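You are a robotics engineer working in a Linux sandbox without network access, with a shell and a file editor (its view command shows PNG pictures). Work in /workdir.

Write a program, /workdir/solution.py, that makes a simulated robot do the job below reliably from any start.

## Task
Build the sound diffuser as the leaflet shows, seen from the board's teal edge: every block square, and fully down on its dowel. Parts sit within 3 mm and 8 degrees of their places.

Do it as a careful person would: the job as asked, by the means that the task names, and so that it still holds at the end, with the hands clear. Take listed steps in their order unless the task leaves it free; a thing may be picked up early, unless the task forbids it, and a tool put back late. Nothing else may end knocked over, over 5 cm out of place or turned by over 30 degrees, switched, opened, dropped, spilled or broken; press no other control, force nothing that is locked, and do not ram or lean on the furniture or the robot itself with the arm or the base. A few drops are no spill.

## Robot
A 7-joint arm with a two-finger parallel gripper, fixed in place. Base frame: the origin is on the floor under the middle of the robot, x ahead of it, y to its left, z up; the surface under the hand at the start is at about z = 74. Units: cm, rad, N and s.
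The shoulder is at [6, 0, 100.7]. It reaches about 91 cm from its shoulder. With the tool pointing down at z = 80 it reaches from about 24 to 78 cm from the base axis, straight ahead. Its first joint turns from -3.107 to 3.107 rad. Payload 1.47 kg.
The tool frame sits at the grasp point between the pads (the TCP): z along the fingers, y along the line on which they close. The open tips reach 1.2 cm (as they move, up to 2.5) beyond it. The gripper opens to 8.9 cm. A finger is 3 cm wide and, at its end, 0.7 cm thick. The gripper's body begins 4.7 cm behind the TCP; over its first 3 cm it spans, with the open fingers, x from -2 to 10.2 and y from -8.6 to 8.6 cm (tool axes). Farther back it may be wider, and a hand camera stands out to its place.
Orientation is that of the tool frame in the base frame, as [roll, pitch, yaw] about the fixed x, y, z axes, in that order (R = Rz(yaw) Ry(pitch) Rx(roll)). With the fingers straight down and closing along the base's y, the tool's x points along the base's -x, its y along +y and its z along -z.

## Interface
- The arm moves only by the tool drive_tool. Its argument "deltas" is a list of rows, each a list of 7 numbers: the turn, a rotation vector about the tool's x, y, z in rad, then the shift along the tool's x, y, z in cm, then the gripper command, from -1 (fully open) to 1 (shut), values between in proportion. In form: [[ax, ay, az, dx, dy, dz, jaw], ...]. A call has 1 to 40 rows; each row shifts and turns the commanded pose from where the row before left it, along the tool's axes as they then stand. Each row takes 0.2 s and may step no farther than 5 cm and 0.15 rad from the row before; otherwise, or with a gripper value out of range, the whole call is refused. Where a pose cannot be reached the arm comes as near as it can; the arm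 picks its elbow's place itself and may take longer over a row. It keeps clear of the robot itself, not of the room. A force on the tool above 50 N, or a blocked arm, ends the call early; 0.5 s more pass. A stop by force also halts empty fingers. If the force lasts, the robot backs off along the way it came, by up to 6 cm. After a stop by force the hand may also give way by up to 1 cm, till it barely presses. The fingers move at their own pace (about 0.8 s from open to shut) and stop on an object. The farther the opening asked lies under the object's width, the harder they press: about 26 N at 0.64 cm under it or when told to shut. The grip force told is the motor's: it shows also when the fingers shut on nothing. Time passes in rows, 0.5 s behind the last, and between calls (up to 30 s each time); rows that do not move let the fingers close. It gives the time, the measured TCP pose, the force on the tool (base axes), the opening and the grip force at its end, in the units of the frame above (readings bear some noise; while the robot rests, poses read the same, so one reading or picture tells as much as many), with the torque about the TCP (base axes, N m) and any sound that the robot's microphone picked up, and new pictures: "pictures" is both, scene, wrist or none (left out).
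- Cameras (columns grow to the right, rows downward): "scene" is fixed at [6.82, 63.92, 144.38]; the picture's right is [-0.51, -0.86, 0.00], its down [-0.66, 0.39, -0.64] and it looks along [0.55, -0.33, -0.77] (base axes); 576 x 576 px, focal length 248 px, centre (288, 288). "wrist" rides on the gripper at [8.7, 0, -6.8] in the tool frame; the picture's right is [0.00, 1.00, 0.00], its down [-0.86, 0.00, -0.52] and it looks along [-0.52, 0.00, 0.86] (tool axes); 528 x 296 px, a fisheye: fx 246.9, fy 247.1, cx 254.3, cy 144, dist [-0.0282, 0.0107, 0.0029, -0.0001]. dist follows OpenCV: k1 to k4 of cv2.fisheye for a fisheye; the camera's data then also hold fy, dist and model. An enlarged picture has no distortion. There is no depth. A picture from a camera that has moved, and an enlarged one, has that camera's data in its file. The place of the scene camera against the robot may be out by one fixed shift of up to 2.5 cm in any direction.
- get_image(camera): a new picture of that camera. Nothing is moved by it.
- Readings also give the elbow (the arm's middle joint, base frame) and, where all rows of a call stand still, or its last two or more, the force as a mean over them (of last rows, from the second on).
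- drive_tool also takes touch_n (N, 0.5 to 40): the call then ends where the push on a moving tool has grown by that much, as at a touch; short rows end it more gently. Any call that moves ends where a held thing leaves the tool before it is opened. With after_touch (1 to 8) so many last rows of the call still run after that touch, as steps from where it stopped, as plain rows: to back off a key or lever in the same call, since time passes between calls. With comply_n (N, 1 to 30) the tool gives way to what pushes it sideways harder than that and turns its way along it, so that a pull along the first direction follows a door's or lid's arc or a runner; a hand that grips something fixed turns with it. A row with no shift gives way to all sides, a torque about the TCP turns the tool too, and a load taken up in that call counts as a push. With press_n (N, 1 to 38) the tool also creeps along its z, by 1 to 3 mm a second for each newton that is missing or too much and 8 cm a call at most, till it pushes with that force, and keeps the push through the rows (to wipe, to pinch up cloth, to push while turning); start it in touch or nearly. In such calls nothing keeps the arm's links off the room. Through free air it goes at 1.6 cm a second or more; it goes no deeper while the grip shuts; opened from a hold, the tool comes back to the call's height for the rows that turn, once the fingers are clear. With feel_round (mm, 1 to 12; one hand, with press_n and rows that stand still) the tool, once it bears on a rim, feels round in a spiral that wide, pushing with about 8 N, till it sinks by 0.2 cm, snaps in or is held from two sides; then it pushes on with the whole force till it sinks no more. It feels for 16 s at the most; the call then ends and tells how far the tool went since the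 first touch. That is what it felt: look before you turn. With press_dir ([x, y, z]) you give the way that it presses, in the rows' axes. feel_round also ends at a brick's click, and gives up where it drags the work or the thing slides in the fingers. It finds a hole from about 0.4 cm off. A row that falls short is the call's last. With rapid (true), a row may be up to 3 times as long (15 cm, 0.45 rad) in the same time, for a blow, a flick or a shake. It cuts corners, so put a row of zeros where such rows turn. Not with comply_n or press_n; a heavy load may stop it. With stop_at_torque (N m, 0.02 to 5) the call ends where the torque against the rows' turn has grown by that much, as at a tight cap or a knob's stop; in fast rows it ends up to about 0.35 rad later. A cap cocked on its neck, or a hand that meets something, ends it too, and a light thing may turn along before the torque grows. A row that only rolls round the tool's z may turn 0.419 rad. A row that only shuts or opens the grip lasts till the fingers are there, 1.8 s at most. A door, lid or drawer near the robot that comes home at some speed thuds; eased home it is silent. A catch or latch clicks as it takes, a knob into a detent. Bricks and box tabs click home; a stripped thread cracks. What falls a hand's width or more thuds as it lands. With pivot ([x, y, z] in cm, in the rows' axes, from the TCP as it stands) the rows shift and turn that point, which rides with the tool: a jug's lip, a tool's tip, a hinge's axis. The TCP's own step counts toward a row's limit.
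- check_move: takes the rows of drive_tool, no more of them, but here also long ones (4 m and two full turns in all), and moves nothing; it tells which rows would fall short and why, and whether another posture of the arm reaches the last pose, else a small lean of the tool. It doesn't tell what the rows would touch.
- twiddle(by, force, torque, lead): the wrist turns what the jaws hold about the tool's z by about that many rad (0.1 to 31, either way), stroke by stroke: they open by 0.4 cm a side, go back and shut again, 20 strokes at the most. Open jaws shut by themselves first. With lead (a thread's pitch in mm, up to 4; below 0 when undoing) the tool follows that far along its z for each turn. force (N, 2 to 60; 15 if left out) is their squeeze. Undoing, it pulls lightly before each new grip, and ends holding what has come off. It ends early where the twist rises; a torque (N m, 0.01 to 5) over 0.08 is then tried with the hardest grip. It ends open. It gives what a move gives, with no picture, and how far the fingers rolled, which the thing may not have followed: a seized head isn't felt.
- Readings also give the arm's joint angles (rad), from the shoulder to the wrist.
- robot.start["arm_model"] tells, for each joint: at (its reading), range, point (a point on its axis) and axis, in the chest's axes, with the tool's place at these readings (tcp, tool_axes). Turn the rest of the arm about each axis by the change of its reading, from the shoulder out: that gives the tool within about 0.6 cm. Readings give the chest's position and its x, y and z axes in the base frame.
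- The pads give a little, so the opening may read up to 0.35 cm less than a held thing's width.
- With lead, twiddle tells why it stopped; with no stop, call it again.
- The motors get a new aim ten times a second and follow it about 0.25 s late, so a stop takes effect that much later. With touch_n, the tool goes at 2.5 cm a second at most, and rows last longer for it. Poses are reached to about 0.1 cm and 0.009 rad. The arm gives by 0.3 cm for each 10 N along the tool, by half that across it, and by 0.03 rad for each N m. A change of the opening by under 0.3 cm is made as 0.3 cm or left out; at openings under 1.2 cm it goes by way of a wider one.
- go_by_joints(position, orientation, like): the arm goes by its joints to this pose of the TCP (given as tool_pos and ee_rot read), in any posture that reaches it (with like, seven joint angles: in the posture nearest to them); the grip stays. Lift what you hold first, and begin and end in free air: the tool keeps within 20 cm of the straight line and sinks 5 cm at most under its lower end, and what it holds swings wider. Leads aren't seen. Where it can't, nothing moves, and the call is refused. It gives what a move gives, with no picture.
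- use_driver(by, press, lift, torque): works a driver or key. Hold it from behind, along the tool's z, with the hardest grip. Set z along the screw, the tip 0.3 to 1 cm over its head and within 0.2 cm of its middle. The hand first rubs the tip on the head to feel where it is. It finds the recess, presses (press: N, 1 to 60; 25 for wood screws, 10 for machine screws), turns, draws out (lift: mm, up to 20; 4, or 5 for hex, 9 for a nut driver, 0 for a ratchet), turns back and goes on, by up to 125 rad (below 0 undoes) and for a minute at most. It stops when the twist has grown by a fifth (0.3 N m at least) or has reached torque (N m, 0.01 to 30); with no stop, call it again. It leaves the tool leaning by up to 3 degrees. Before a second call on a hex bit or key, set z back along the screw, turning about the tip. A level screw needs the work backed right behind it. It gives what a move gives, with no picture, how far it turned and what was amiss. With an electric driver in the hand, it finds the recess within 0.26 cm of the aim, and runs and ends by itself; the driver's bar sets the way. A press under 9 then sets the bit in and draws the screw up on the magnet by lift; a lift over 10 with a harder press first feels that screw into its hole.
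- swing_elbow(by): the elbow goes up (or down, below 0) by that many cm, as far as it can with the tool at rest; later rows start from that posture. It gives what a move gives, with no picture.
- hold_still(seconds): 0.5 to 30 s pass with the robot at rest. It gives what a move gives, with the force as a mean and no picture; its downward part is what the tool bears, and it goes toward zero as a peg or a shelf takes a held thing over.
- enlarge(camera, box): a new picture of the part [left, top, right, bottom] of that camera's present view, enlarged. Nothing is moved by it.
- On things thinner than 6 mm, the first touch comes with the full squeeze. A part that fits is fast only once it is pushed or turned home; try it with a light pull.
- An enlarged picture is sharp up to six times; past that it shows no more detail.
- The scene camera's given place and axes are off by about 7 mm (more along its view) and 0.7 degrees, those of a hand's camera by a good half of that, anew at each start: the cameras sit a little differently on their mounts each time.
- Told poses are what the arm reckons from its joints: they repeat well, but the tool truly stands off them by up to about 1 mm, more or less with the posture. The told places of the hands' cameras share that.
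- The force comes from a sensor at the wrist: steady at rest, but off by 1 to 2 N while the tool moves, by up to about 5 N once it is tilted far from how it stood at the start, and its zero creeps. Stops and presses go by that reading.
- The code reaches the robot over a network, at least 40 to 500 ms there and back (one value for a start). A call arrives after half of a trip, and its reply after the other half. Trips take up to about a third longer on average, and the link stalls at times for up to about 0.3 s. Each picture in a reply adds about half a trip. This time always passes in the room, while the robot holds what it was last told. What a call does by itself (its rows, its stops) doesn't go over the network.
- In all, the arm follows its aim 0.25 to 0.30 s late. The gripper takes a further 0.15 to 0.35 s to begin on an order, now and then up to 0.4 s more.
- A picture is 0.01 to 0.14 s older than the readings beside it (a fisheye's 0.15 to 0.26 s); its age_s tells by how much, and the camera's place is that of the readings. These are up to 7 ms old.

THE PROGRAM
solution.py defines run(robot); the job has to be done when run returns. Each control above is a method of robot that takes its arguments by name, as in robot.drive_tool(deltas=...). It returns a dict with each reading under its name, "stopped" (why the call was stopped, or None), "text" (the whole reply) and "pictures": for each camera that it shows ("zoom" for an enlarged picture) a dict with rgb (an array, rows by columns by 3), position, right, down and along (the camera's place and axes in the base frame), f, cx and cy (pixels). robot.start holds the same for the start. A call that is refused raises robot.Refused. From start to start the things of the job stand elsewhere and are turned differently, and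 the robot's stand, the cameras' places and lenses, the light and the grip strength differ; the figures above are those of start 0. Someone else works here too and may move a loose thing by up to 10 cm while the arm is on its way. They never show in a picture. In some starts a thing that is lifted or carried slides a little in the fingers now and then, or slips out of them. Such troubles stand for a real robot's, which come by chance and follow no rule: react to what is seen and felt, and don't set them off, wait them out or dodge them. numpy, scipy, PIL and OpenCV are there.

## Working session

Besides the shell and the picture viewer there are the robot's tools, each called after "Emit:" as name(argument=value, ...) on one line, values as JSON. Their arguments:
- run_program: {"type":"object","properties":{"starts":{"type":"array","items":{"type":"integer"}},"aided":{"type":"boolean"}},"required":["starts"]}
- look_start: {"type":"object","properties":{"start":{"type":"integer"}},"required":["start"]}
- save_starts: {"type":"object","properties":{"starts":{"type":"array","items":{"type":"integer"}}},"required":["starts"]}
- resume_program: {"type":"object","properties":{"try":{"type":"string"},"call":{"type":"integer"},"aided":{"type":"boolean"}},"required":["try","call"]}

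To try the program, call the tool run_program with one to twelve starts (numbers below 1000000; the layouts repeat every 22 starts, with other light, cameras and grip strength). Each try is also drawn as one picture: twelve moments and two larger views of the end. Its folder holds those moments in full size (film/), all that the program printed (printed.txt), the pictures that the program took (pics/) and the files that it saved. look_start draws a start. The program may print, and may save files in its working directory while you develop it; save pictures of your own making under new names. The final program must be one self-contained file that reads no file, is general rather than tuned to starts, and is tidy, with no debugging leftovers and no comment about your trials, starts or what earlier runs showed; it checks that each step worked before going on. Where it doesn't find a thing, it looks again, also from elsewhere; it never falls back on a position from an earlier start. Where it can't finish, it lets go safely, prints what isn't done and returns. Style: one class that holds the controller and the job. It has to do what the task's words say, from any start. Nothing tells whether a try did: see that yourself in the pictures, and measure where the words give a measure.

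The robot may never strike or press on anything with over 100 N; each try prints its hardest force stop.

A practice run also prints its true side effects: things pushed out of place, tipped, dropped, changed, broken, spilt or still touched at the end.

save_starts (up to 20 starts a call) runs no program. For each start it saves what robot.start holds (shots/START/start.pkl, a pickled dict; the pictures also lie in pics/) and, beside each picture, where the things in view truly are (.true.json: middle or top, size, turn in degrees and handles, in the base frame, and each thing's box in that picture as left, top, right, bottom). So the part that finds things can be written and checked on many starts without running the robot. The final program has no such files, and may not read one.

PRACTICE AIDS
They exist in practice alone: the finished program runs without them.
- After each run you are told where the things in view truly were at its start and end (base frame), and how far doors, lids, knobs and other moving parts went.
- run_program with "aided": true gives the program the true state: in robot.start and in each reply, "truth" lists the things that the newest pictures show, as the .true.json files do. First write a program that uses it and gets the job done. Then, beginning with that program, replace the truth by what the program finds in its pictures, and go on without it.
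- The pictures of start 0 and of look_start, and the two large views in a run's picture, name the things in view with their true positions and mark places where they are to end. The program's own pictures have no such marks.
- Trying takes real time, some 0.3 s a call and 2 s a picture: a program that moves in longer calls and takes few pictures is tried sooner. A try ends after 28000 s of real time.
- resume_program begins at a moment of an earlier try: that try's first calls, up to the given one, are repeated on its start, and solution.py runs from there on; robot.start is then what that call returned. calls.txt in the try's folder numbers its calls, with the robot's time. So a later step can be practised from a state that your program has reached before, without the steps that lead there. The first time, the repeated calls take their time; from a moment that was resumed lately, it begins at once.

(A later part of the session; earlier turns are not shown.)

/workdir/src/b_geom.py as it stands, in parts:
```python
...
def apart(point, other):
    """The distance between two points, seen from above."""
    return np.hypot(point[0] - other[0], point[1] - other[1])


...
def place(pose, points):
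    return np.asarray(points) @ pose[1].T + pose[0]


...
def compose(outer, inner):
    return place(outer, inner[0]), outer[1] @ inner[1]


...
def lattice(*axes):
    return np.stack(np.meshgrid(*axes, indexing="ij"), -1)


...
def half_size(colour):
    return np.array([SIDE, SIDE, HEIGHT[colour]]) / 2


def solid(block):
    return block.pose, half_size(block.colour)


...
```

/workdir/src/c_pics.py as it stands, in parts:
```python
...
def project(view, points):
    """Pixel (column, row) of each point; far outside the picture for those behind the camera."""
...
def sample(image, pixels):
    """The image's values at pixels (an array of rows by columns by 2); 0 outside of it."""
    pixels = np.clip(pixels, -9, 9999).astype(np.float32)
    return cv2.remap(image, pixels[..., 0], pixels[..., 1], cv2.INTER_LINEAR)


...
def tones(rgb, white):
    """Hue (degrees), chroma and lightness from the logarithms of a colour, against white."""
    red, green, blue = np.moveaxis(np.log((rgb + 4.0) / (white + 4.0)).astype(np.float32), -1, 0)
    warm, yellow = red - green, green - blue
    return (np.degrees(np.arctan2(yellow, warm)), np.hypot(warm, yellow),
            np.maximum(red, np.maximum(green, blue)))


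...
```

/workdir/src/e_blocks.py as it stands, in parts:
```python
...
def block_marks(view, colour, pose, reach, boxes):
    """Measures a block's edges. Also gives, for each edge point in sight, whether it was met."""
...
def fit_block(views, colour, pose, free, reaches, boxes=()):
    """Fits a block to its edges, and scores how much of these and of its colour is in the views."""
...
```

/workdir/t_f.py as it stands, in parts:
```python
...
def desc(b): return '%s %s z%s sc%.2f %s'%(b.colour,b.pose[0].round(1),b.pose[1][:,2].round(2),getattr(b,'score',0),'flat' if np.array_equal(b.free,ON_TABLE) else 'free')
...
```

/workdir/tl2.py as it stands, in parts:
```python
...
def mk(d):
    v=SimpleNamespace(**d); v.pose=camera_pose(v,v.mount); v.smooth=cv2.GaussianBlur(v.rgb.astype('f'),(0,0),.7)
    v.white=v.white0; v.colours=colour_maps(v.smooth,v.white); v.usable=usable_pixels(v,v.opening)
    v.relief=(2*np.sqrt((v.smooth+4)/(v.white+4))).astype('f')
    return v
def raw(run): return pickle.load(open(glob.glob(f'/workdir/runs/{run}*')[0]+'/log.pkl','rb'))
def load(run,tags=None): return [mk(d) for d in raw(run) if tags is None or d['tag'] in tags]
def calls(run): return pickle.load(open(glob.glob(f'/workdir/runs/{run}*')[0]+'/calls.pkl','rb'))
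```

```bash
cd /workdir && cat src/e_blocks.py; cat mk.sh tr.sh tl2.py t_f.py t_m.py t_s.py dev.py
```

```text
# ---------------------------------------------------------------- blocks

def new_block(colour, pose, free=ON_TABLE, score=0.0, known=True, takes=np.inf):
    """A block, whose pose has z pointing away from its hole if that is known.

    free are the ways in which it could be off that pose, score is how well it was seen there,
    and takes is how often it was to be taken again when it was last set down.
    """
    return SimpleNamespace(colour=colour, pose=pose, free=free, score=score, known=known, takes=takes)


def block_edges(view, pose, half):
    """Points and tangents along the edges of a block that face the camera, in the block's frame."""
    eye, core = local(pose, view.pose[0]), half - BEVEL
    points, tangents = [], []
    for along, one, two in ((0, 1, 2), (1, 2, 0), (2, 0, 1)):
        tangent = np.eye(3)[along]
        line = np.linspace(0.35 - half[along], half[along] - 0.35, int(3.5 * half[along]) + 1)
        for signs in itertools.product((-1, 1), repeat=2):
            outward = np.zeros(3)
            outward[[one, two]] = signs
            sight = unit((eye - outward * half) * (1 - tangent))
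            facing = (sight * outward)[[one, two]]
            if facing.max() < 0.08:
                continue
            if facing.min() < 0.08:  # an outline: the line of sight grazes the rounded edge
                normal = np.cross(tangent, sight)
                normal *= np.sign(normal @ outward)
            else:
                normal = unit(outward)
            points.append(outward * core + BEVEL * normal + line[:, None] * tangent)
            tangents.append(np.tile(tangent, (len(line), 1)))
    return np.vstack(points), np.vstack(tangents)


def block_marks(view, colour, pose, reach, boxes):
    """Measures a block's edges. Also gives, for each edge point in sight, whether it was met."""
    points, tangents = block_edges(view, pose, half_size(colour))
    seen = ~unseen(view, place(pose, points), boxes)
    if seen.sum() < 4:
        return np.zeros((0, 7)), np.zeros(0, bool)
    points, tangents = points[seen], tangents[seen]
    pixels, across, step, offset = find_edges(view, view.relief, place(pose, points),
                                              tangents @ pose[1].T, reach)
    distance = np.linalg.norm(pose[0] - view.pose[0])
    met = (step > 0.07) & (np.abs(offset) < 0.6 + 0.1 * view.focal[0] / distance)
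    return np.hstack([points, pixels, across])[step > 0.04], met


def fit_block(views, colour, pose, free, reaches, boxes=()):
    """Fits a block to its edges, and scores how much of these and of its colour is in the views."""
    pose = fit_pose(views, pose, free, reaches,
                    lambda view, pose, reach: block_marks(view, colour, pose, reach, boxes)[0])
    met = np.concatenate([block_marks(view, colour, pose, 0.15, boxes)[1] for view in views])
    points = place(pose, lattice(*[[-0.7, 0, 0.7]] * 3).reshape(-1, 3) * half_size(colour))
    shown = np.concatenate([sample(view.colours[colour], project(view, points)[None])[0]
                            [~unseen(view, points, boxes)] for view in views])
    score = met.sum() / max(len(met), 25) * np.sqrt(shown.sum() / max(len(shown), 1))
    return new_block(colour, pose, free=free, score=score, known=abs(pose[1][2, 2]) > 0.9)


def fit_board(view, board, built, boxes):
    """Fits the board to its outline and to the blocks on it."""
    def measure(view, pose, reach):
        blocks = [(block, compose(pose, compose(invert(board), block.pose))) for block in built]
        marks = [board_marks(view, pose, reach, boxes + [solid(block) for block in built])]
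        for block, moved in blocks:
            others = boxes + [solid(other) for other in built if other is not block]
            found = block_marks(view, block.colour, moved, min(reach, 0.15), others)[0]
            found[:, :3] = local(pose, place(moved, found[:, :3]))
            marks.append(found[::3])
        return np.vstack(marks)

    return fit_pose([view], board, ON_TABLE, (0.4, 0.2, 0.15), measure, stiffness=np.array([15, 15, 300]))


def best_views(views, point, count):
    """The views that show a point best: from near, from above and not past the hand."""
    def merit(view):
        in_sight = ~unseen(view, point + box_corners([-2, -2, -1], [2, 2, 1]), ())
        line = view.pose[0] - point
        return in_sight.mean() ** 2 * view.focal[0] * line[2] / (line @ line)

    return sorted(views, key=merit, reverse=True)[:count]


def colour_spots(views, colour, ground, levels):
    """Places where the views show the colour at all these heights, with scores; the best first."""
    total, count = 0.0, 0.0
    for view in views:
        pixels = [project(view, ground + z * UP) for z in levels]
        seen = np.min([sample(view.usable, p) for p in pixels], 0)
        seen *= (unit(view.pose[0] - ground)[..., 2] ** 2).astype(np.float32)
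        total = total + seen * np.min([sample(view.colours[colour], p) for p in pixels], 0)
        count = count + seen
    share = (total / np.maximum(count, 0.15)).astype(np.float32)
    step = ground[1, 0, 0] - ground[0, 0, 0]
    radius = np.linalg.norm(table_map([0, 0], 11 * step, step)[..., :2], axis=-1)
    core, ring = radius < 1.9, (radius > 3.0) & (radius < 4.2)
    score = cv2.filter2D(share, -1, core / core.sum() - 0.7 * ring / ring.sum())
    peaks = (score > 0.2) & (score == cv2.dilate(score, np.ones((9, 9))))
    return sorted(zip(score[peaks], ground[peaks] + np.mean(levels) * UP), key=lambda pair: -pair[0])


def standing_blocks(views, ground, allowed, fixed):
    """The blocks that stand on this part of the table; fixed are boxes that may hide them."""
    found, near = [], []
    for colour, height in HEIGHT.items():
        for _, spot in colour_spots(views, colour, ground, (0.3, height / 2, height - 0.3))[:12]:
            if allowed(spot):
                near.append(best_views(views, spot, 3))
                tries = [fit_block(near[-1], colour, (spot, spin(yaw)), ON_TABLE, (0.8, 0.5), fixed)
                         for yaw in np.radians([0, 22, 45, 67])]
                found.append(max(tries, key=lambda block: block.score))
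    for _ in range(2):
        for index, block in enumerate(found):
            boxes = fixed + [solid(other) for other in found
                             if other.score > SURE and 4 < apart(other.pose[0], block.pose[0]) < 20]
            found[index] = fit_block(near[index], block.colour, block.pose, ON_TABLE, (0.3, 0.2), boxes)
    kept = []
    for block in sorted(found, key=lambda block: -block.score):
        if block.score > SURE and all(apart(block.pose[0], other.pose[0]) > 3.6 for other in kept):
            kept.append(block)
    return kept


def with_evidence(view, colour, alike, others):
    """The view, with what its pixels say of a further block of this colour.

    alike are the boxes of known things that show the colour, others those that don't.
    """
    sight = rays(view, lattice(*map(np.arange, view.usable.shape))[..., ::-1])
    depths = np.float32([entry(view.pose[0], sight, boxes) for boxes in (alike, others)])
    shown = view.colours[colour]
    new = shown * cv2.erode(np.float32(depths[0] >= depths[1]), np.ones((5, 5)))
    return SimpleNamespace(**{**vars(view), "colours": {colour: new}}, whole=view, depth=depths.min(0),
                           evidence=view.usable * (0.85 * (new + shown) - 0.7))


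def stray_spots(views, colour, ground, allowed):
    """The likeliest places of a block that stands or lies anyhow, from views with evidence."""
    spots = [pair for z in np.arange(2, 15, 2) for pair in colour_spots(views, colour, ground, [z])]
    kept = []
    for _, spot in sorted(spots, key=lambda pair: -pair[0]):
        if allowed(spot) and all(np.linalg.norm(spot - other) > 6.5 for other in kept):
            kept.append(spot)
    return kept[:6]


def silhouette_votes(views, half, middles, axes):
    """For each of many poses of a block, the evidence within its silhouettes."""
    face = lattice(*[np.linspace(-0.85, 0.85, 5)] * 2, [1.0]).reshape(-1, 3)
    faces = np.vstack([sign * np.roll(face, k + 1, 1) for sign in (1, -1) for k in range(3)])
    points, votes = middles[:, None] + (faces * half) @ axes.swapaxes(1, 2), 0.0
    for view in views:
        line, pixels = view.pose[0] - middles, project(view, points)
        areas = np.einsum("ni,nij->nj", line, axes) / half / (line ** 2).sum(1)[:, None] ** 1.5
        in_front = np.linalg.norm(points - view.pose[0], axis=-1) < sample(view.depth, pixels) + 0.5
        said = (sample(view.evidence, pixels) * in_front).reshape(len(points), 6, -1).mean(2)
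        votes = votes + (said * np.maximum(np.hstack([areas, -areas]), 0)).sum(1)
    return votes


def match_silhouette(views, half, pose, free):
    """Searches widely round a pose, then ever more closely round the best poses found."""
    random = np.random.default_rng(0)
    middles, axes = pose[0][None], pose[1][None]
    for spread in (2.5, 1.2, 0.9, 0.7, 0.5, 0.4, 0.3, 0.2, 0.15):
        parents = random.integers(len(middles), size=500)
        change = random.normal(0, spread, (500, 6)) * free.sum(0)
        middles = middles[parents] + change[:, :3]
        axes = Rotation.from_rotvec(change[:, 3:] * 0.3 * max(spread, 1) ** 2).as_matrix() @ axes[parents]
        middles[:, 2] = np.maximum(middles[:, 2], TABLE_Z + np.abs(axes[:, 2]) @ half)
        best = np.argsort(-silhouette_votes(views, half, middles, axes))[:25]
        middles, axes = middles[best], axes[best]
    return middles[0], axes[0]


def fit_stray(views, colour, spot, boxes):
    """Fits a block near a spot, from views with evidence: standing, lying or in any other pose."""
    half, tries = half_size(colour), []
    for z, tilt, free in ((TABLE_Z + half[2], 0, ON_TABLE), (TABLE_Z + half[0], np.pi / 2, ON_TABLE),
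                          (spot[2], 0, ANYHOW)):
        pose = match_silhouette(views, half, (np.array([*spot[:2], z]), turn([0, tilt, 0])), free)
        pose = overturned(pose) if pose[1][2, 2] < 0 else pose
        tries.append(fit_block([view.whole for view in views], colour, pose, free,
                               (0.7, 0.6, 0.5, 0.4, 0.25, 0.15), boxes))
    return max(tries, key=lambda block: block.score + 0.1 * (block.free is ON_TABLE))


def overturned(pose):
    """The pose of a block that fills the same room with its ends exchanged."""
    return pose[0], pose[1] * [1, -1, -1]


def hole_end(view, block, boxes):
    """Which way along its z the block has its hole (1 or -1); 0 if the view shows neither end."""
    eye = local(block.pose, view.pose[0])
    end = np.sign(eye[2])
    middle = end * half_size(block.colour) * UP
    circle = np.array([heading(angle) for angle in np.arange(24) * np.pi / 12])
    points = place(block.pose, middle + np.array([0.1, 0.25, 0.8])[:, None, None] * circle)
    if unit(eye - middle)[2] * end < 0.22 or unseen(view, points.reshape(-1, 3), boxes).any():
        return 0
    light = np.log(sample(view.smooth, project(view, points)).sum(-1) + 12)
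    return end if np.percentile(light[2], 15) - np.median(light[:2]) > 0.4 else -end


def ready(load):
    """Whether a block sits in the fingers as it has to for its dowel: hole away from the palm."""
    return load.known and load.pose[1][2, 2] < -0.995
#!/bin/bash
cd /workdir
python3 - "$1" <<'Q'
import sys,glob
s='\n\n\n'.join(open(f).read().strip('\n') for f in sorted(glob.glob('src/*.py')))+'\n'
if sys.argv[1]!='final':
    a='            amiss = found.score'; assert a in s
    s=s.replace(a,'            self.checked = cell, offset, askew, found.score, seated.score\n'+a)
    a='    return end if np.percentile'; assert a in s
    s=s.replace(a,'    view.hole = np.percentile(light[2], 15) - np.median(light[:2]), unit(eye - middle)[2]\n'+a)
    s+=open('dev.py').read()
open('solution.py','w').write(s); print(s.count('\n'),'lines')
Q
#!/bin/bash
# unusual lines of a trace
python3 - "$@" <<'P'
import sys,glob,re
for run in sys.argv[1:]:
  for d in sorted(glob.glob(f'/workdir/runs/{run}*')):
    print('==',d.split('/')[-1])
    for l in open(d+'/trace.txt'):
        w=l.split()
        if len(w)<3: continue
        nums=[float(x) for x in re.findall(r'-?\d+\.\d*(?:e-?\d+)?',l)]
        if w[2]=='pick' and 3.9<nums[-1]<4.1: continue
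        if w[2]=='choose' and 'z[0. 0. 1.]' in re.sub(r' +',' ',l.replace('-0.',' 0.')).replace('[ ','[') and 'flat' in l: continue
        if w[2]=='free_spot' and 'z[0. 0. 1.]' in re.sub(r' +',' ',l.replace('-0.',' 0.')).replace('[ ','['): continue
        if w[2]=='measure_load' and w[3]=='True' and abs(nums[0])<.9 and abs(nums[2]-.37)<.25 and abs(nums[3])<2: continue
        if w[2]=='follow_board' and max(abs(nums[0]),abs(nums[1]))<1.6: continue
        if w[2]=='stop' and "'touch_n': 10" in l and 'touch' in l[40:] and (abs(nums[2])<.2 or .8<nums[2]<1.25): continue
        if w[2]=='stop' and 'press_n' in l and 'feel' not in l and abs(nums[2])<.15: continue
        if w[2]=='stop' and "'touch_n': 5" in l and 'None' not in l and abs(nums[2]+1.5)<.2: continue
        if w[2]=='inspect' and w[3]=='True' and max(map(abs,nums[:2]))<1.8 and abs(nums[2])<2.8 and abs(nums[3])<3 and nums[4]>.6: continue
        if w[2]=="short" and abs(nums[0])<.35 and abs(nums[1])<.35 and -.9<nums[2]<0: continue
        if w[2]=="stop" and "press_n" in l and "feel" not in l and .8<nums[2]<1.2: continue
        if w[2]=="stop" and "feel" in l and abs(nums[2])<.15: continue
        if w[2]=='insert' and w[3]=='True': continue
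        if w[2]=='unfold' and int(w[0])<3: continue
        if w[2]=='survey' and w[3:]==['17','[]','[]']: continue
        if w[2] in('read_leaflet','park','measure_board','carry'): continue
        print(re.sub(r'\s+',' ',l).replace('[ ','[').replace(' ]',']')[:170])
P
import pickle,time,json,sys,glob
for f in sorted(glob.glob('/workdir/src/*.py')): exec(open(f).read())
from PIL import Image
np.set_printoptions(suppress=True,linewidth=200,precision=2)
def mk(d):
    v=SimpleNamespace(**d); v.pose=camera_pose(v,v.mount); v.smooth=cv2.GaussianBlur(v.rgb.astype('f'),(0,0),.7)
    v.white=v.white0; v.colours=colour_maps(v.smooth,v.white); v.usable=usable_pixels(v,v.opening)
    v.relief=(2*np.sqrt((v.smooth+4)/(v.white+4))).astype('f')
    return v
def raw(run): return pickle.load(open(glob.glob(f'/workdir/runs/{run}*')[0]+'/log.pkl','rb'))
def load(run,tags=None): return [mk(d) for d in raw(run) if tags is None or d['tag'] in tags]
def calls(run): return pickle.load(open(glob.glob(f'/workdir/runs/{run}*')[0]+'/calls.pkl','rb'))
from tl2 import *
import sys
def job(d):
    j=Diffuser.__new__(Diffuser)
    j.loose=d['loose']; j.built=d['built']; j.plan=d['plan']; j.board=d['board']; j.leaflet=d['leaflet']; j.load=None; j.vain=[]; j.reserved=[]; j.shoulder=np.array([6,0,100.7]); j.opening=8.9; j.pose=d['hand']
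    return j
def desc(b): return '%s %s z%s sc%.2f %s'%(b.colour,b.pose[0].round(1),b.pose[1][:,2].round(2),getattr(b,'score',0),'flat' if np.array_equal(b.free,ON_TABLE) else 'free')
if __name__=='__main__':
    L=raw('016_start3'); j=job(L[86]); V=[mk(L[i]) for i in range(86,90)]
    boxes=[j.leaflet,*j.block_boxes()]
    b=fit_stray(j.evidence(V,'brown'),'brown',np.array([72.1,13.7,76.]),boxes); print(desc(b),gaps([solid(b)],boxes)[:1])
    j.loose.append(b); g=j.best_grasp([b]); print(g and (j.polar(g.pose),g.cost,len(g.blockers)))
from t_f import *
# margins of the close looks: score of the target in approach views, of the load in set_on views
for d in sorted(sum([glob.glob(f'runs/{r}*') for r in sys.argv[1:]],[])):
    L=pickle.load(open(d+'/log.pkl','rb')); A={c:[] for c in HEIGHT}; M={c:[] for c in HEIGHT}
    for i,x in enumerate(L):
        if x['tag']=='approach':
            v=mk(x); b=min(x['loose'],key=lambda b:apart(b.pose[0],x['hand'][0]+x['hand'][1][:,2]*(x['hand'][0][2]-b.pose[0][2])*.3))
            f=fit_block([v],b.colour,b.pose,b.free,(.6,.3,.15),[solid(o) for o in [*x['loose'],*x['built'].values()] if o is not b]); A[b.colour].append((round(float(f.score),2),i))
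        if x['tag'] in('set_on',) and x['load']:
            v=mk(x); X,Y,Z=v.hand[1].T; free=np.array([[*X,0,0,0],[*Z,0,0,0],[0,0,0,*Y]]); b=x['load']
            f=fit_block([v],b.colour,compose(v.hand,b.pose),free,(.6,.3,.15)); M[b.colour].append((round(float(f.score),2),i))
    print(d[5:].ljust(12),'A',' '.join('%s %.2f@%d'%(c[:2],*min(A[c])) for c in A if A[c]),' M',' '.join('%s %.2f@%d'%(c[:2],*min(M[c])) for c in M if M[c]))
from tl2 import *
import sys
C=calls(sys.argv[1])
for c in C[int(sys.argv[2])-1:int(sys.argv[3])]:
    if 'time' in c: print(c['n'],c['call'][:5],[b for b in c['by'] if b not in('drive','f','move')][:2],{k:v for k,v in c['args'].items() if k!='seconds'},'t',c['time'],c['tool_pos'],np.round(c['ee_rot'],3),'w',c['width'],'F',c['contact_force'],np.round(c['joint angles'],1) if len(sys.argv)>4 else '')
import pickle, traceback, time, sys
np.set_printoptions(suppress=True,linewidth=200,precision=2)
INJECT=0
class Spy:
    def __init__(s,r): s.r=r; s.start=r.start; s.Refused=r.Refused; s.log=[]; s.n=0; s.drop=None; s.truth=None
    def __getattr__(s,name):
        def f(**k):
            o=getattr(s.r,name)(**k); s.n+=1
            if o.get('truth'): s.truth=o['truth']
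            fr=sys._getframe(1); names=[]
            while fr and len(names)<6: names.append(fr.f_code.co_name); fr=fr.f_back
            s.log.append(dict(n=s.n,call=name,by=names,args={a:(b if a!='deltas' else (len(b),b[-1][-1])) for a,b in k.items()},**{a:b for a,b in o.items() if a not in('pictures',)}))
            return o
        return f
def cp(b): return SimpleNamespace(**{**vars(b),'pose':(b.pose[0].copy(),b.pose[1].copy())})
def desc(b): return '%s %s z%s sc%.2f %s'%(b.colour,b.pose[0].round(1),b.pose[1][:,2].round(2),getattr(b,'score',0),'flat' if getattr(b,'free',None) is ON_TABLE else 'free')
class Dev(Diffuser):
    def __init__(s,r):
        s.views=[]; s.lines=[]; s.rng=np.random.default_rng(int(abs(sum(r.start['pictures']['wrist']['along']))*1e6)+INJECT); s.drops=0; s.dropped=set(); s.inj=None; super().__init__(Spy(r))
    def say(s,*a): s.lines.append('%d t%.0f '%(s.robot.n,s.reading['time'])+' '.join(str(x) for x in a))
    def look(s,box=None):
        v=super().look(box); fr=sys._getframe(1); tag=fr.f_code.co_name
        while tag in('look_from','<listcomp>'): fr=fr.f_back; tag=fr.f_code.co_name
        s.last=v
        if tag=='look_round': tag+='_'+fr.f_back.f_code.co_name
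        s.views.append(dict(tag=tag,n=s.robot.n,rgb=v.rgb,hand=v.hand,dist=v.dist,opening=s.reading['width'],told=v.told,focal=v.focal,centre=v.centre,mount=s.mount,white0=v.white,board=s.board,leaflet=s.leaflet,truth=s.robot.truth,
            load=s.load and cp(s.load),loose=[cp(b) for b in s.loose],built={c:cp(b) for c,b in s.built.items()},plan=s.plan))
        return v
    def carry(s,goal):
        if INJECT and len(s.built)>=6 and len(s.dropped)<3 and len(s.built) not in s.dropped and sys._getframe(1).f_code.co_name=='set_on' and s.rng.random()<.3:
            s.dropped.add(len(s.built))
            back=(s.pose[0]-goal[0])*[1,1,0]; f=s.rng.random()*10/np.linalg.norm(back)
            goal=(goal[0]+f*back,spin(s.rng.normal()*.2)@goal[1]); super().carry(goal); s.say('INJECT',s.load.colour,s.foot())
            s.robot.drive_tool(deltas=[[0]*6+[-.25]]*6); s.robot.drive_tool(deltas=[[0]*6+[1.]]*6); s.rest()
        super().carry(goal); s.say('carry',round(heights([(compose(s.pose,s.load.pose),half_size(s.load.colour))])[0]-TABLE_Z,1))
    def drive(s,poses,step=3.5,**k):
        try: ok=super().drive(poses,step,**k)
        except InterruptedError: s.say('LOST',s.pose[0],local(s.board,s.pose[0]),s.robot.log[-1]['by']); raise
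        if not ok or 'press_n' in k: s.say('stop',k,'foot',s.foot() if s.load else s.pose[0]-poses[-1][0],'F',s.reading['contact_force'],s.reading['torque'],[str(c['stopped'])[:150].replace('the force on the tool changed by as much as was asked','touch')[:60] for c in s.robot.log[-2:] if c['stopped']])
        elif np.linalg.norm(s.pose[0]-poses[-1][0])>.5: s.say('short',s.pose[0]-poses[-1][0],s.polar(s.pose),s.reading['joint angles'])
        return ok
    def inspect(s,views,cells):
        for c in cells:
            super().inspect(views,[c]); _,o,a,sc,st=s.checked
            s.say('inspect',c in s.built,c,o*10,'%.1f %.2f %.2f'%(np.degrees(a),sc,st))
def traced(name):
    def f(s,*a):
        b0=s.board; n0=len(s.loose); t0=time.time(); r=getattr(Diffuser,name)(s,*a)
        if name=='follow_board': s.say(name,local(b0,s.board[0])[:2]*10,round(float(np.degrees(yaw_of((b0[1].T@s.board[1])[:,0]))),2))
        if name=='measure_board': s.say(name,r,s.mount*10,s.board[0],np.degrees(Rotation.from_matrix(s.board[1]).as_euler('xyz')))
        if name=='survey': s.say(name,len(s.loose)+len(s.built),s.missing(),[round(float(b.score),2) for b in s.loose if getattr(b,'score',1)<.7])
        if name=='find_stray': s.say(name,a[1],desc(s.loose[-1]) if len(s.loose)>n0 else None,'%.0fs'%(time.time()-t0))
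        if name=='choose': s.say(name,r.takes,desc(r.block),s.polar(r.pose),'o%.1f c%.0f %.0fs'%(r.opening,r.cost,time.time()-t0))
        if name=='approach' and not r: s.say(name,r,desc(a[0].block),np.array(getattr(s.last,'hole',0)))
        if name=='pick' and s.load: s.say(name,'w',s.reading['width'])
        if name=='measure_load': s.say(name,r,s.load.pose[0]-[0,0,HEIGHT[s.load.colour]/2],round(float(np.degrees(np.arcsin(s.load.pose[1][0,2]))),1))
        if name=='free_spot': s.say(name,desc(r),'%.0fs'%(time.time()-t0))
        if name in('unfold','insert'): s.say(name,r)
        return r
    setattr(Dev,name,f)
for n in ('measure_board','survey','find_stray','choose','approach','pick','measure_load','free_spot','follow_board','unfold','insert'): traced(n)
def run(robot):
    d=Dev(robot)
    try: d.run()
    except Exception: print(traceback.format_exc()[-700:])
    print('built',len(d.built),'calls',d.robot.n,'pics',len(d.views),'t',d.reading['time'])
    open('trace.txt','w').write('\n'.join(d.lines)+'\n'); pickle.dump(d.views,open('log.pkl','wb')); pickle.dump(d.robot.log,open('calls.pkl','wb'))
```

```bash
cd /workdir && export OMP_NUM_THREADS=1 && ./tr.sh 018_start13 | tail -32; cat > t_13.py <<'E'
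from t_f import *
L=raw('018_start13')
for i,x in enumerate(L):
    if x['tag']=='approach' and x['n']>560:
        v=mk(x); bs=[b for b in x['loose'] if b.colour=='tan']
        b=min(x['loose'],key=lambda b:apart(b.pose[0],x['hand'][0]))
        boxes=[x['leaflet']]+[solid(o) for o in [*x['loose'],*x['built'].values()] if o is not b]
        f=fit_block([v],b.colour,b.pose,b.free,(.6,.3,.15),boxes)
        met=block_marks(v,b.colour,f.pose,.15,boxes)[1]
        pts=place(f.pose,lattice(*[[-.7,0,.7]]*3).reshape(-1,3)*half_size(b.colour))
        px=project(v,pts)[None]; sh=sample(v.colours['tan'],px)[0]; h,c,l=tones(sample(v.smooth,px)[0],v.white)
        print(i,x['n'],desc(b),'->',f.pose[0],round(f.score,2),'met',met.sum(),len(met),'shown',sh.mean().round(2),'hue',np.percentile(h,[10,50,90]),'chr',np.percentile(c,[10,50,90]),'l',np.percentile(l,[10,50,90]), v.white)
E
python3 t_13.py
```

```text
== 018_start13
183 t298 stop {'touch_n': 10} foot [4.18 6.32 0.26] F [-0.1, 0.1, 0.1] [-0.03, 0.03, 0.01] ['stopped in row 12: touch; the commanded pose now lies on the'] 
184 t299 stop {'press_n': 12, 'comply_n': 2} foot [4.18 6.33 0.24] F [-1.1, 0.3, 9.3] [-0.11, -0.08, 0.04] [] 
231 t374 measure_load True [0.19 0. 0.08] 1.2 
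237 t386 stop {'touch_n': 10} foot [-0.02 -2.03 0.23] F [0.5, 2.2, 0.2] [0.0, -0.12, 0.01] ['stopped in row 12: touch; the commanded pose now lies on the'] 
238 t387 stop {'press_n': 12, 'comply_n': 2} foot [0.04 -1.96 0.22] F [-2.1, -0.1, 10.7] [-0.27, 0.05, -0.01] [] 
418 t694 short [0. -0.04 0.61] [60.03 0.54 86.09 0.25 -0.01] [0.302, 0.565, 0.293, 1.597, -0.188, 1.016, -0.138] 
435 t719 measure_load True [-1.45 0. 0.55] 17.6 
464 t768 stop {'touch_n': 10} foot [-4.16 2.08 0.26] F [0.2, 0.5, 0.8] [-0.05, -0.05, 0.0] ['stopped in row 11: touch; the commanded pose now lies on the'] 
465 t769 stop {'press_n': 12, 'comply_n': 2} foot [-4.15 2.12 0.25] F [-1.3, -1.9, 10.6] [-0.13, 0.11, 0.03] [] 
481 t793 measure_load True [-1.99 -0. 0.47] 25.7 
522 t859 LOST [43.49 59.63 87.18] [-30.56 16.75 11.72] ['drive', 'drive', 'move', 'carry', 'carry', 'park'] 
525 t865 unfold None 
565 t932 find_stray tan tan [47.5 62.6 79.1] z[0. 0. 1.] sc0.93 flat 30s 
592 t978 measure_load False [-0.69 0. 0.52] 8.5 
606 t998 unfold None 
646 t1066 find_stray tan tan [41.3 58.3 79.1] z[0. 0. 1.] sc0.95 flat 32s 
663 t1100 unfold None 
672 t1113 unfold None 
712 t1180 find_stray tan tan [41.3 58.3 79.1] z[0. 0. 1.] sc0.94 flat 31s 
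729 t1213 unfold None 
738 t1227 unfold None 
778 t1293 find_stray tan tan [41.3 58.2 79.1] z[0. 0. 1.] sc0.95 flat 26s 
802 t1334 unfold None 
842 t1402 find_stray tan tan [41.3 58.3 79.1] z[0. 0. 1.] sc0.94 flat 29s 
853 t1422 unfold None 
868 t1448 unfold None 
908 t1516 find_stray tan tan [41.3 58.3 79.1] z[0. 0. 1.] sc0.94 flat 29s 
919 t1534 unfold None 
110 583 tan [47.5 62.6 79.1] z[0. 0. 1.] sc0.93 flat -> [47.45 62.53 79.08] 0.79 met 76 76 shown 0.63 hue [52.98 63.87 67.11] chr [0.14 0.33 0.37] l [-0.65 -0.39 -0.15] [207. 191. 180.]
111 586 tan [47.5 62.5 79.1] z[0. 0. 1.] sc0.93 flat -> [47.44 62.52 79.08] 0.58 met 76 76 shown 0.33 hue [51.36 55.8  64.72] chr [0.15 0.17 0.36] l [-0.96 -0.7  -0.55] [207. 191. 180.]
113 600 tan [41.3 58.3 79.1] z[-0. -0.  1.] sc0.00 flat -> [41.28 58.22 79.08] 0.57 met 75 76 shown 0.33 hue [55.9  58.23 65.67] chr [0.19 0.2  0.38] l [-0.61 -0.54 -0.22] [207. 191. 180.]
114 603 tan [41.3 58.2 79.1] z[-0. -0.  1.] sc0.00 flat -> [41.25 58.18 79.08] 0.48 met 76 76 shown 0.23 hue [55.74 57.51 64.24] chr [0.2  0.21 0.35] l [-0.71 -0.66 -0.57] [207. 191. 180.]
133 666 tan [41.3 58.3 79.1] z[0. 0. 1.] sc0.95 flat -> [41.26 58.21 79.08] 0.58 met 76 76 shown 0.33 hue [52.19 54.56 65.78] chr [0.18 0.19 0.37] l [-0.5  -0.43 -0.11] [207. 191. 180.]
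134 669 tan [41.3 58.2 79.1] z[0. 0. 1.] sc0.95 flat -> [41.24 58.2  79.08] 0.48 met 76 76 shown 0.23 hue [53.1  54.78 64.51] chr [0.19 0.2  0.35] l [-0.59 -0.53 -0.46] [207. 191. 180.]
153 732 tan [41.3 58.3 79.1] z[0. 0. 1.] sc0.94 flat -> [41.26 58.24 79.08] 0.58 met 76 76 shown 0.33 hue [52.18 54.33 66.51] chr [0.18 0.19 0.38] l [-0.6  -0.53 -0.22] [207. 191. 180.]
154 735 tan [41.3 58.2 79.1] z[0. 0. 1.] sc0.94 flat -> [41.24 58.18 79.08] 0.47 met 76 76 shown 0.22 hue [52.6  55.11 64.55] chr [0.19 0.2  0.35] l [-0.59 -0.54 -0.45] [207. 191. 180.]
173 796 tan [41.3 58.2 79.1] z[0. 0. 1.] sc0.95 flat -> [41.23 58.19 79.08] 0.58 met 76 76 shown 0.33 hue [51.98 54.08 65.74] chr [0.18 0.19 0.38] l [-0.57 -0.51 -0.18] [207. 191. 180.]
174 799 tan [41.2 58.2 79.1] z[0. 0. 1.] sc0.95 flat -> [41.25 58.22 79.08] 0.48 met 76 76 shown 0.23 hue [52.93 54.38 65.26] chr [0.19 0.2  0.35] l [-0.57 -0.52 -0.43] [207. 191. 180.]
193 862 tan [41.3 58.3 79.1] z[0. 0. 1.] sc0.94 flat -> [41.25 58.19 79.08] 0.58 met 76 76 shown 0.33 hue [51.86 53.74 65.82] chr [0.18 0.19 0.38] l [-0.67 -0.6  -0.27] [207. 191. 180.]
194 865 tan [41.3 58.2 79.1] z[0. 0. 1.] sc0.94 flat -> [41.26 58.22 79.08] 0.49 met 76 76 shown 0.24 hue [52.95 55.22 64.78] chr [0.19 0.21 0.35] l [-0.6  -0.55 -0.47] [207. 191. 180.]
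213 928 tan [41.3 58.3 79.1] z[0. 0. 1.] sc0.94 flat -> [41.27 58.19 79.08] 0.58 met 76 76 shown 0.33 hue [53.93 56.65 65.14] chr [0.19 0.2  0.38] l [-0.65 -0.6  -0.28] [207. 191. 180.]
214 931 tan [41.3 58.2 79.1] z[0. 0. 1.] sc0.94 flat -> [41.28 58.2  79.08] 0.48 met 76 76 shown 0.23 hue [54.52 56.28 64.25] chr [0.19 0.2  0.35] l [-0.55 -0.49 -0.41] [207. 191. 180.]
```

```bash
cd /workdir && export OMP_NUM_THREADS=1 && cat > t_e.py <<'E'
from t_f import *
def parts(v,colour,pose,free,boxes):
    f=fit_block([v],colour,pose,free,(.6,.3,.15),boxes)
    met=block_marks(v,colour,f.pose,.15,boxes)[1]
    return f,met.sum()/max(len(met),25),len(met)
for d in sorted(sum([glob.glob(f'runs/{r}*') for r in sys.argv[1:]],[])):
    L=pickle.load(open(d+'/log.pkl','rb')); out=[]
    for i,x in enumerate(L):
        if x['tag']=='approach':
            v=mk(x); b=min(x['loose'],key=lambda b:apart(b.pose[0],x['hand'][0]+x['hand'][1][:,2]*(x['hand'][0][2]-b.pose[0][2])*.3))
            f,e,n=parts(v,b.colour,b.pose,b.free,[x['leaflet']]+[solid(o) for o in [*x['loose'],*x['built'].values()] if o is not b])
            if f.score<.6: out.append('A%d %s %.2f e%.2f'%(i,b.colour[:2],f.score,e))
        if x['tag'] in('set_on','park') and x['load']:
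            v=mk(x); X,Y,Z=v.hand[1].T; free=np.array([[*X,0,0,0],[*Z,0,0,0],[0,0,0,*Y]]); b=x['load']
            f,e,n=parts(v,b.colour,compose(v.hand,b.pose),free,())
            if f.score<.6: out.append('M%d %s %.2f e%.2f'%(i,b.colour[:2],f.score,e))
    print(d[5:].ljust(12),' | '.join(out))
E
python3 t_e.py 015 018
```

```text
015_start0   A71 ta 0.59 e0.91
015_start19  A29 bl 0.00 e0.08
015_start2   A21 bl 0.00 e0.00
015_start4   
015_start5   M22 bl 0.46 e0.50 | A45 bl 0.00 e0.03
015_start7   
015_start8   A55 re 0.00 e0.16
015_start9   
018_start11  A144 ta 0.58 e1.00 | A145 ta 0.58 e1.00
018_start12  M84 bl 0.07 e0.08 | M139 ta 0.55 e1.00 | A140 ta 0.55 e0.96 | A141 ta 0.52 e0.89
018_start13  A111 ta 0.58 e1.00 | M112 ta 0.49 e1.00 | A113 ta 0.57 e0.99 | A114 ta 0.48 e1.00 | A133 ta 0.58 e1.00 | A134 ta 0.48 e1.00 | A153 ta 0.58 e1.00 | A154 ta 0.47 e1.00 | A173 ta 0.58 e1.00 | A174 ta 0.48 e1.00 | A193 ta 0.58 e1.00 | A194 ta 0.49 e1.00 | A213 ta 0.58 e1.00 | A214 ta 0.48 e1.00
018_start15  
018_start17  
018_start18  A120 ta 0.58 e1.00 | A121 ta 0.57 e1.00 | M159 ta 0.45 e0.52
018_start21  A41 re 0.00 e0.03
018_start23  A40 re 0.00 e0.07
018_start32  
018_start38  
018_start42  
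```

```bash
cd /workdir && export OMP_NUM_THREADS=1 && ./tr.sh 018_start12 018_start18 | cut -c1-160
```

```text
== 018_start12
151 t312 unfold None 
191 t395 find_stray blue blue [27.6 84.1 75.3] z[0. 0. 1.] sc0.96 flat 37s 
218 t460 unfold None 
260 t542 unfold None 
272 t574 unfold None 
314 t654 unfold None 
327 t687 measure_load True [0.23 -0. 2.02] 38.5 
361 t766 unfold None 
387 t818 short [-0.1 -0.1 -0.92] [63.57 0.64 88.73 0.13 -0.01] [0.602, 0.653, 0.061, 1.349, -0.04, 1.154, -0.106] 
698 t1479 measure_load True [-0.64 -0. 0.59] 8.6 
== 018_start18
160 t268 LOST [25.01 51.09 89.65] [-27.56 -7.4 14.17] ['drive', 'drive', 'move', 'carry', 'carry', 'set_on'] 
163 t274 unfold None 
203 t340 find_stray blue blue [26.6 57.4 75.3] z[0. 0. 1.] sc0.99 flat 30s 
220 t371 unfold None 
278 t484 LOST [71.47 15.92 87.8] [30.15 0.74 12.32] ['drive', 'drive', 'move', 'carry', 'carry', 'set_on'] 
281 t489 unfold None 
321 t552 find_stray red red [66.8 21.1 76.] z[0.2 -0.98 0.] sc0.99 flat 29s 
338 t585 unfold None 
399 t693 measure_load True [-0.02 0. 0.72] -1.0 
412 t714 choose 2 red [66.8 21.1 76.] z[0.2 -0.98 0.] sc0.99 flat [64.35 0.33 77.39 1.44 0.] o6.2 c23 1s 
415 t719 approach False red [66.8 21.1 76.] z[-0.2 0.98 -0.] sc0.99 flat [-0.03 -0.29] 
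416 t720 choose 1 red [66.8 21.1 76.] z[-0.2 0.98 -0.] sc0.99 flat [64.41 0.34 77.82 1.43 -0.52] o6.2 c14 1s 
428 t742 measure_load True [0.37 0. -0.6] 60.1 
452 t786 stop {'press_n': 10} foot [8.28 -6.24 0.46] F [-1.6, 1.2, -0.4] [0.07, 0.19, 0.02] [] 
509 t886 stop {'touch_n': 10} foot [8.31 6.28 0.57] F [0.2, 0.2, 0.7] [0.11, 0.07, 0.01] ['stopped in row 11: touch; the commanded pose now lies on the'] 
510 t888 stop {'press_n': 10} foot [8.31 6.3 0.56] F [-4.3, -1.2, 10.3] [-0.02, 0.13, 0.09] [] 
511 t905 stop {'press_n': 10, 'feel_round': 3} foot [8.16 6.06 0.52] F [5.3, 4.3, 6.9] [0.37, -0.15, 0.08] [] 
512 t906 stop {'press_n': 12, 'comply_n': 2} foot [8.17 6.05 0.51] F [-1.5, 1.2, 13.1] [-0.05, 0.06, 0.01] [] 
514 t910 short [-0.24 -0.15 -1.07] [63.9 0.58 88.59 0.27 -0.02] [0.798, 0.698, -0.311, 1.311, 0.199, 1.187, -0.372] 
516 t911 follow_board [-1.07 -2.29] 0.09 
516 t911 inspect True (4, 3) [0.02 -0.8 0.03] 3.1 0.93 0.93 
539 t950 stop {'touch_n': 5} foot [4.15 2.01 2.58] F [0.3, -0.5, 0.2] [-0.01, 0.07, 0.0] ['stopped in row 21: touch; the commanded pose now lies on the'] 
539 t950 insert False 
561 t982 inspect True (3, 2) [-0.05 -0.49 -0.36] 0.1 0.59 0.59 
573 t1002 measure_load True [-1.51 -0. 0.56] 25.5 
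640 t1117 LOST [64.85 1.52 97.93] [35.8 -13.95 22.4] ['rest', 'drive', 'drive', 'move', 'carry', 'carry'] 
643 t1121 unfold None 
683 t1184 find_stray tan tan [70.5 -4.3 76.] z[-0.89 0.46 0.] sc0.95 flat 28s 
698 t1211 inspect True (4, 3) [0.33 0.1 0.41] 3.6 0.88 0.88 
746 t1302 choose 2 tan [70.5 -4.3 76.] z[-0.89 0.46 0.] sc0.95 flat [64.68 -0.07 77.39 -0.41 0.] o6.2 c23 0s 
752 t1313 approach False tan [70.5 -4.2 76.] z[0.89 -0.46 -0.] sc0.95 flat [-0.05 -0.3] 
753 t1315 choose 2 tan [70.5 -4.2 76.] z[0.89 -0.46 -0.] sc0.95 flat [64.65 -0.06 77.39 -0.41 0.] o6.2 c23 0s 
761 t1329 free_spot tan [62. 1.1 76.] z[1. 0.02 -0.] sc0.00 flat 1s 
766 t1338 measure_load True [-0.03 -0. -3.66] 89.9 
769 t1347 stop {'touch_n': 5} foot [30.53 -19.91 0.42] F [-0.3, -0.5, 0.8] [0.07, -0.08, 0.0] ['stopped in row 7: touch; the commanded pose now lies on the '] 
771 t1351 choose 1 tan [62. 1.1 76.] z[1. 0.02 -0.] sc0.00 flat [56.65 0.02 77.82 0. -0.52] o6.2 c13 0s 
783 t1372 measure_load True [-0.3 -0. -3.] 57.4 
785 t1375 stop {'touch_n': 5} foot [35.33 -14.82 1.37] F [0.4, -0.7, 1.1] [0.07, 0.05, 0.12] ['stopped in row 2: touch; the commanded pose now lies on the '] 
788 t1381 unfold None 
813 t1413 survey 16 [] [] 
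828 t1436 inspect True (3, 1) [0.3 0.51 0.56] 0.5 0.13 0.13 
828 t1436 inspect True (2, 0) [0.09 0.87 0.11] 0.8 0.15 0.15 
828 t1436 inspect True (2, 1) [0.04 -0.21 -0.6] 0.5 0.18 0.18 
828 t1436 inspect True (1, 0) [0.15 0.2 0.63] 1.2 0.18 0.18 
828 t1436 inspect True (4, 0) [0.01 0.55 -0.42] 0.1 0.58 0.58 
828 t1436 inspect True (4, 3) [0.03 -0.36 0.19] 3.6 0.88 0.88 
828 t1436 inspect True (1, 1) [0.15 -0.21 0.54] 1.9 0.28 0.28 
832 t1444 measure_load True [-0.82 -0. -2.64] 57.7 
834 t1453 stop {'touch_n': 5} foot [25.12 6.23 0.83] F [0.6, -0.7, 1.8] [0.01, 0.09, 0.1] ['stopped in row 10: touch; the commanded pose now lies on the'] 
848 t1474 measure_load True [-2.7 -0. -1.42] 59.6 
856 t1496 unfold None 
```

```bash
cd /workdir && export OMP_NUM_THREADS=1 && grep -n "choose\|pick\|find_stray\|survey\|measure_load\|free_spot" runs/018_start12/trace.txt | sed -n 7,32p | cut -c1-170; cat runs/018_start12/printed.txt | head -12; python3 t_s.py 018_start12 138 150 | cut -c1-190
```

```text
18:103 t205 measure_load True [0.1  0.   0.39] 0.0
27:115 t232 choose 0 blue [53.7 51.9 75.3] z[0. 0. 1.] sc0.96 flat [70.48  0.83 76.93 -0.42  0.  ] o6.2 c1 0s
28:123 t250 pick w 4.0
30:127 t258 measure_load True [-0.02  0.    0.4 ] 0.2
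39:139 t280 choose 1 blue [24.2 75.9 75.3] z[0. 0. 1.] sc0.88 flat [77.68  1.33 77.27  0.29  0.3 ] o6.2 c13 0s
41:191 t395 find_stray blue blue [27.6 84.1 75.3] z[0. 0. 1.] sc0.96 flat 37s
42:191 t395 survey 17 [] []
46:206 t428 choose 1 blue [27.6 84.1 75.3] z[0. 0. 1.] sc0.96 flat [85.92  1.32 77.31  0.03  0.75] o8.9 c19 0s
48:243 t505 survey 17 [] []
52:258 t535 choose 1 blue [27.6 84.2 75.3] z[0. 0. 1.] sc0.96 flat [85.95  1.32 77.2  -0.37  0.9 ] o8.9 c21 0s
55:297 t617 survey 17 [] []
59:312 t647 choose 1 blue [27.6 84.2 75.3] z[0. 0. 1.] sc0.96 flat [85.35  1.32 77.31  0.23  0.75] o7.8 c28 0s
61:322 t674 pick w 4.0
62:322 t674 free_spot blue [18.1 43.9 75.3] z[-0. -0.  1.] sc0.00 flat 0s
64:327 t687 measure_load True [ 0.23 -0.    2.02] 38.5
66:332 t703 choose 0 blue [18.1 43.9 75.3] z[-0. -0.  1.] sc0.00 flat [45.53  1.3  76.93  0.    0.  ] o6.2 c0 0s
67:340 t721 pick w 4.0
69:344 t730 measure_load True [-0.01 -0.    0.37] 0.1
77:359 t759 choose 0 red [31.1 28.6 76.5] z[0. 0. 1.] sc0.90 flat [38.08  0.85 79.47 -0.24  0.  ] o6.2 c0 0s
79:369 t782 pick w 4.0
81:373 t791 measure_load True [0.01 0.   0.42] -0.4
90:389 t820 choose 0 red [46.  13.4 76.5] z[0. 0. 1.] sc0.87 flat [42.15  0.32 79.47  0.3   0.  ] o6.2 c0 0s
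91:397 t837 pick w 4.0
93:401 t847 measure_load True [-0.08  0.    0.42] 0.2
101:414 t871 choose 0 red [57.4  3.  76.5] z[0. 0. 1.] sc0.92 flat [51.49  0.06 79.47  0.62  0.  ] o6.2 c0 0s
102:422 t891 pick w 4.0
Looking again: the fingers missed a block.
Looking again: the fingers missed a block.
Looking again: the fingers missed a block.
The diffuser is built.
built 17 calls 746 pics 149 t 1574.5
138 hold_ ['rest', 'look'] {} t 280.4 [50.85, 32.29, 89.01] [-3.14 -0.01  0.78] w 5.2 F [0.3, 0.0, 0.3] 
140 drive ['travel', 'approach'] {'deltas': (21, -0.3932584269662922)} t 286.3 [24.04, 75.33, 90.06] [ 3.14 -0.3   1.62] w 6.2 F [0.4, 0.2, 0.3] 
141 hold_ ['rest', 'look'] {} t 287.8 [24.06, 75.32, 90.04] [ 3.14 -0.3   1.62] w 6.2 F [0.2, 0.3, 0.4] 
143 drive ['approach', 'pick'] {'deltas': (8, -0.3932584269662922), 'touch_n': 5} t 294.0 [24.12, 75.46, 80.21] [-3.14 -0.3   1.59] w 6.2 F [0.2, 0.4, 0.2] 
144 hold_ ['rest', 'look'] {} t 295.5 [24.13, 75.47, 80.22] [-3.14 -0.3   1.59] w 6.2 F [0.3, 0.4, 0.2] 
146 drive ['approach', 'pick'] {'deltas': (5, -0.3932584269662922), 'touch_n': 5} t 298.9 [24.17, 75.49, 77.29] [ 3.14 -0.29  1.6 ] w 6.2 F [0.3, 0.1, 0.3] 
147 drive ['set_fingers', 'pick'] {'deltas': (3, 1.0)} t 301.2 [24.16, 75.49, 77.29] [ 3.14 -0.29  1.6 ] w 0.0 F [0.4, 0.1, 0.2] 
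148 drive ['set_fingers', 'pick'] {'deltas': (3, -0.3932584269662922)} t 303.6 [24.16, 75.49, 77.29] [ 3.14 -0.29  1.6 ] w 6.15 F [0.3, 0.1, 0.2] 
149 drive ['rise', 'review'] {'deltas': (9, -0.3932584269662922)} t 306.4 [24.13, 75.35, 90.01] [ 3.14 -0.29  1.6 ] w 6.15 F [0.5, 0.2, 0.2] 
150 drive ['go_home', 'review'] {'deltas': (13, -0.3932584269662922)} t 310.0 [17.2, 46.66, 105.91] [ 3.14 -0.21  1.33] w 6.15 F [0.5, 0.4, 0.3] 
```

```bash
cd /workdir && export OMP_NUM_THREADS=1 && python3 - <<'E'
from t_f import *
L=raw('018_start12')
print([(i,x['n']) for i,x in enumerate(L) if x['tag']=='approach' and 138<x['n']<325])
C=calls('018_start12')
for c in C:
    if 200<c['n']<325 and 'time' in c and (c['by'][1:3]==['set_fingers','pick'] or 'set_fingers' in c['by'] and 'pick' in c['by']): print(c['n'],c['tool_pos'],np.round(c['ee_rot'],2),c['width'],c['contact_force'],c['gripper_force'])
E
ls runs/018_start12; cat lm.py
```

```text
[(32, 142), (33, 145), (52, 209), (53, 212), (67, 263), (68, 266), (82, 317), (83, 320)]
214 [27.26, 83.24, 77.32] [ 3.13 -0.75  1.34] 5.55 [0.2, 0.4, 2.4] 27.6
215 [27.26, 83.21, 77.27] [-3.14 -0.75  1.34] 8.88 [0.4, 0.2, 0.6] 0.0
268 [26.91, 83.38, 77.27] [-3.14 -0.9   0.97] 5.55 [0.6, 0.1, 0.4] 28.2
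269 [26.9, 83.38, 77.26] [-3.14 -0.9   0.97] 8.88 [0.5, 0.2, 0.3] 0.1
322 [27.47, 82.67, 77.38] [-3.14 -0.75  1.55] 4.0 [0.3, 0.0, 2.3] 27.7
calls.pkl
calls.txt
film
film.png
log.pkl
pics
printed.txt
solution.py
trace.txt
import sys,cv2,numpy as np,pickle
# usage: lm.py run cols size idx...
L=pickle.load(open(sys.argv[1]+'/log.pkl','rb')); cols,size=int(sys.argv[2]),int(sys.argv[3])
idx=[int(i) for i in sys.argv[4:]] or range(len(L))
ims=[]
for i in idx:
    a=L[i]['rgb'][...,::-1].copy(); a=cv2.resize(a,(size,size),interpolation=cv2.INTER_AREA if size<a.shape[0] else cv2.INTER_CUBIC); cv2.putText(a,f"{i} {L[i].get('tag','')}",(3,14),0,0.45,(0,255,255),1); ims.append(a)
while len(ims)%cols: ims.append(np.zeros_like(ims[0]))
cv2.imwrite('tmp/l.png',np.vstack([np.hstack(ims[i:i+cols]) for i in range(0,len(ims),cols)]))
```

```bash
cd /workdir && export OMP_NUM_THREADS=1 && python3 lm.py runs/018_start12 3 330 32 33 52 53 68 83
```

```text
(no output)
```

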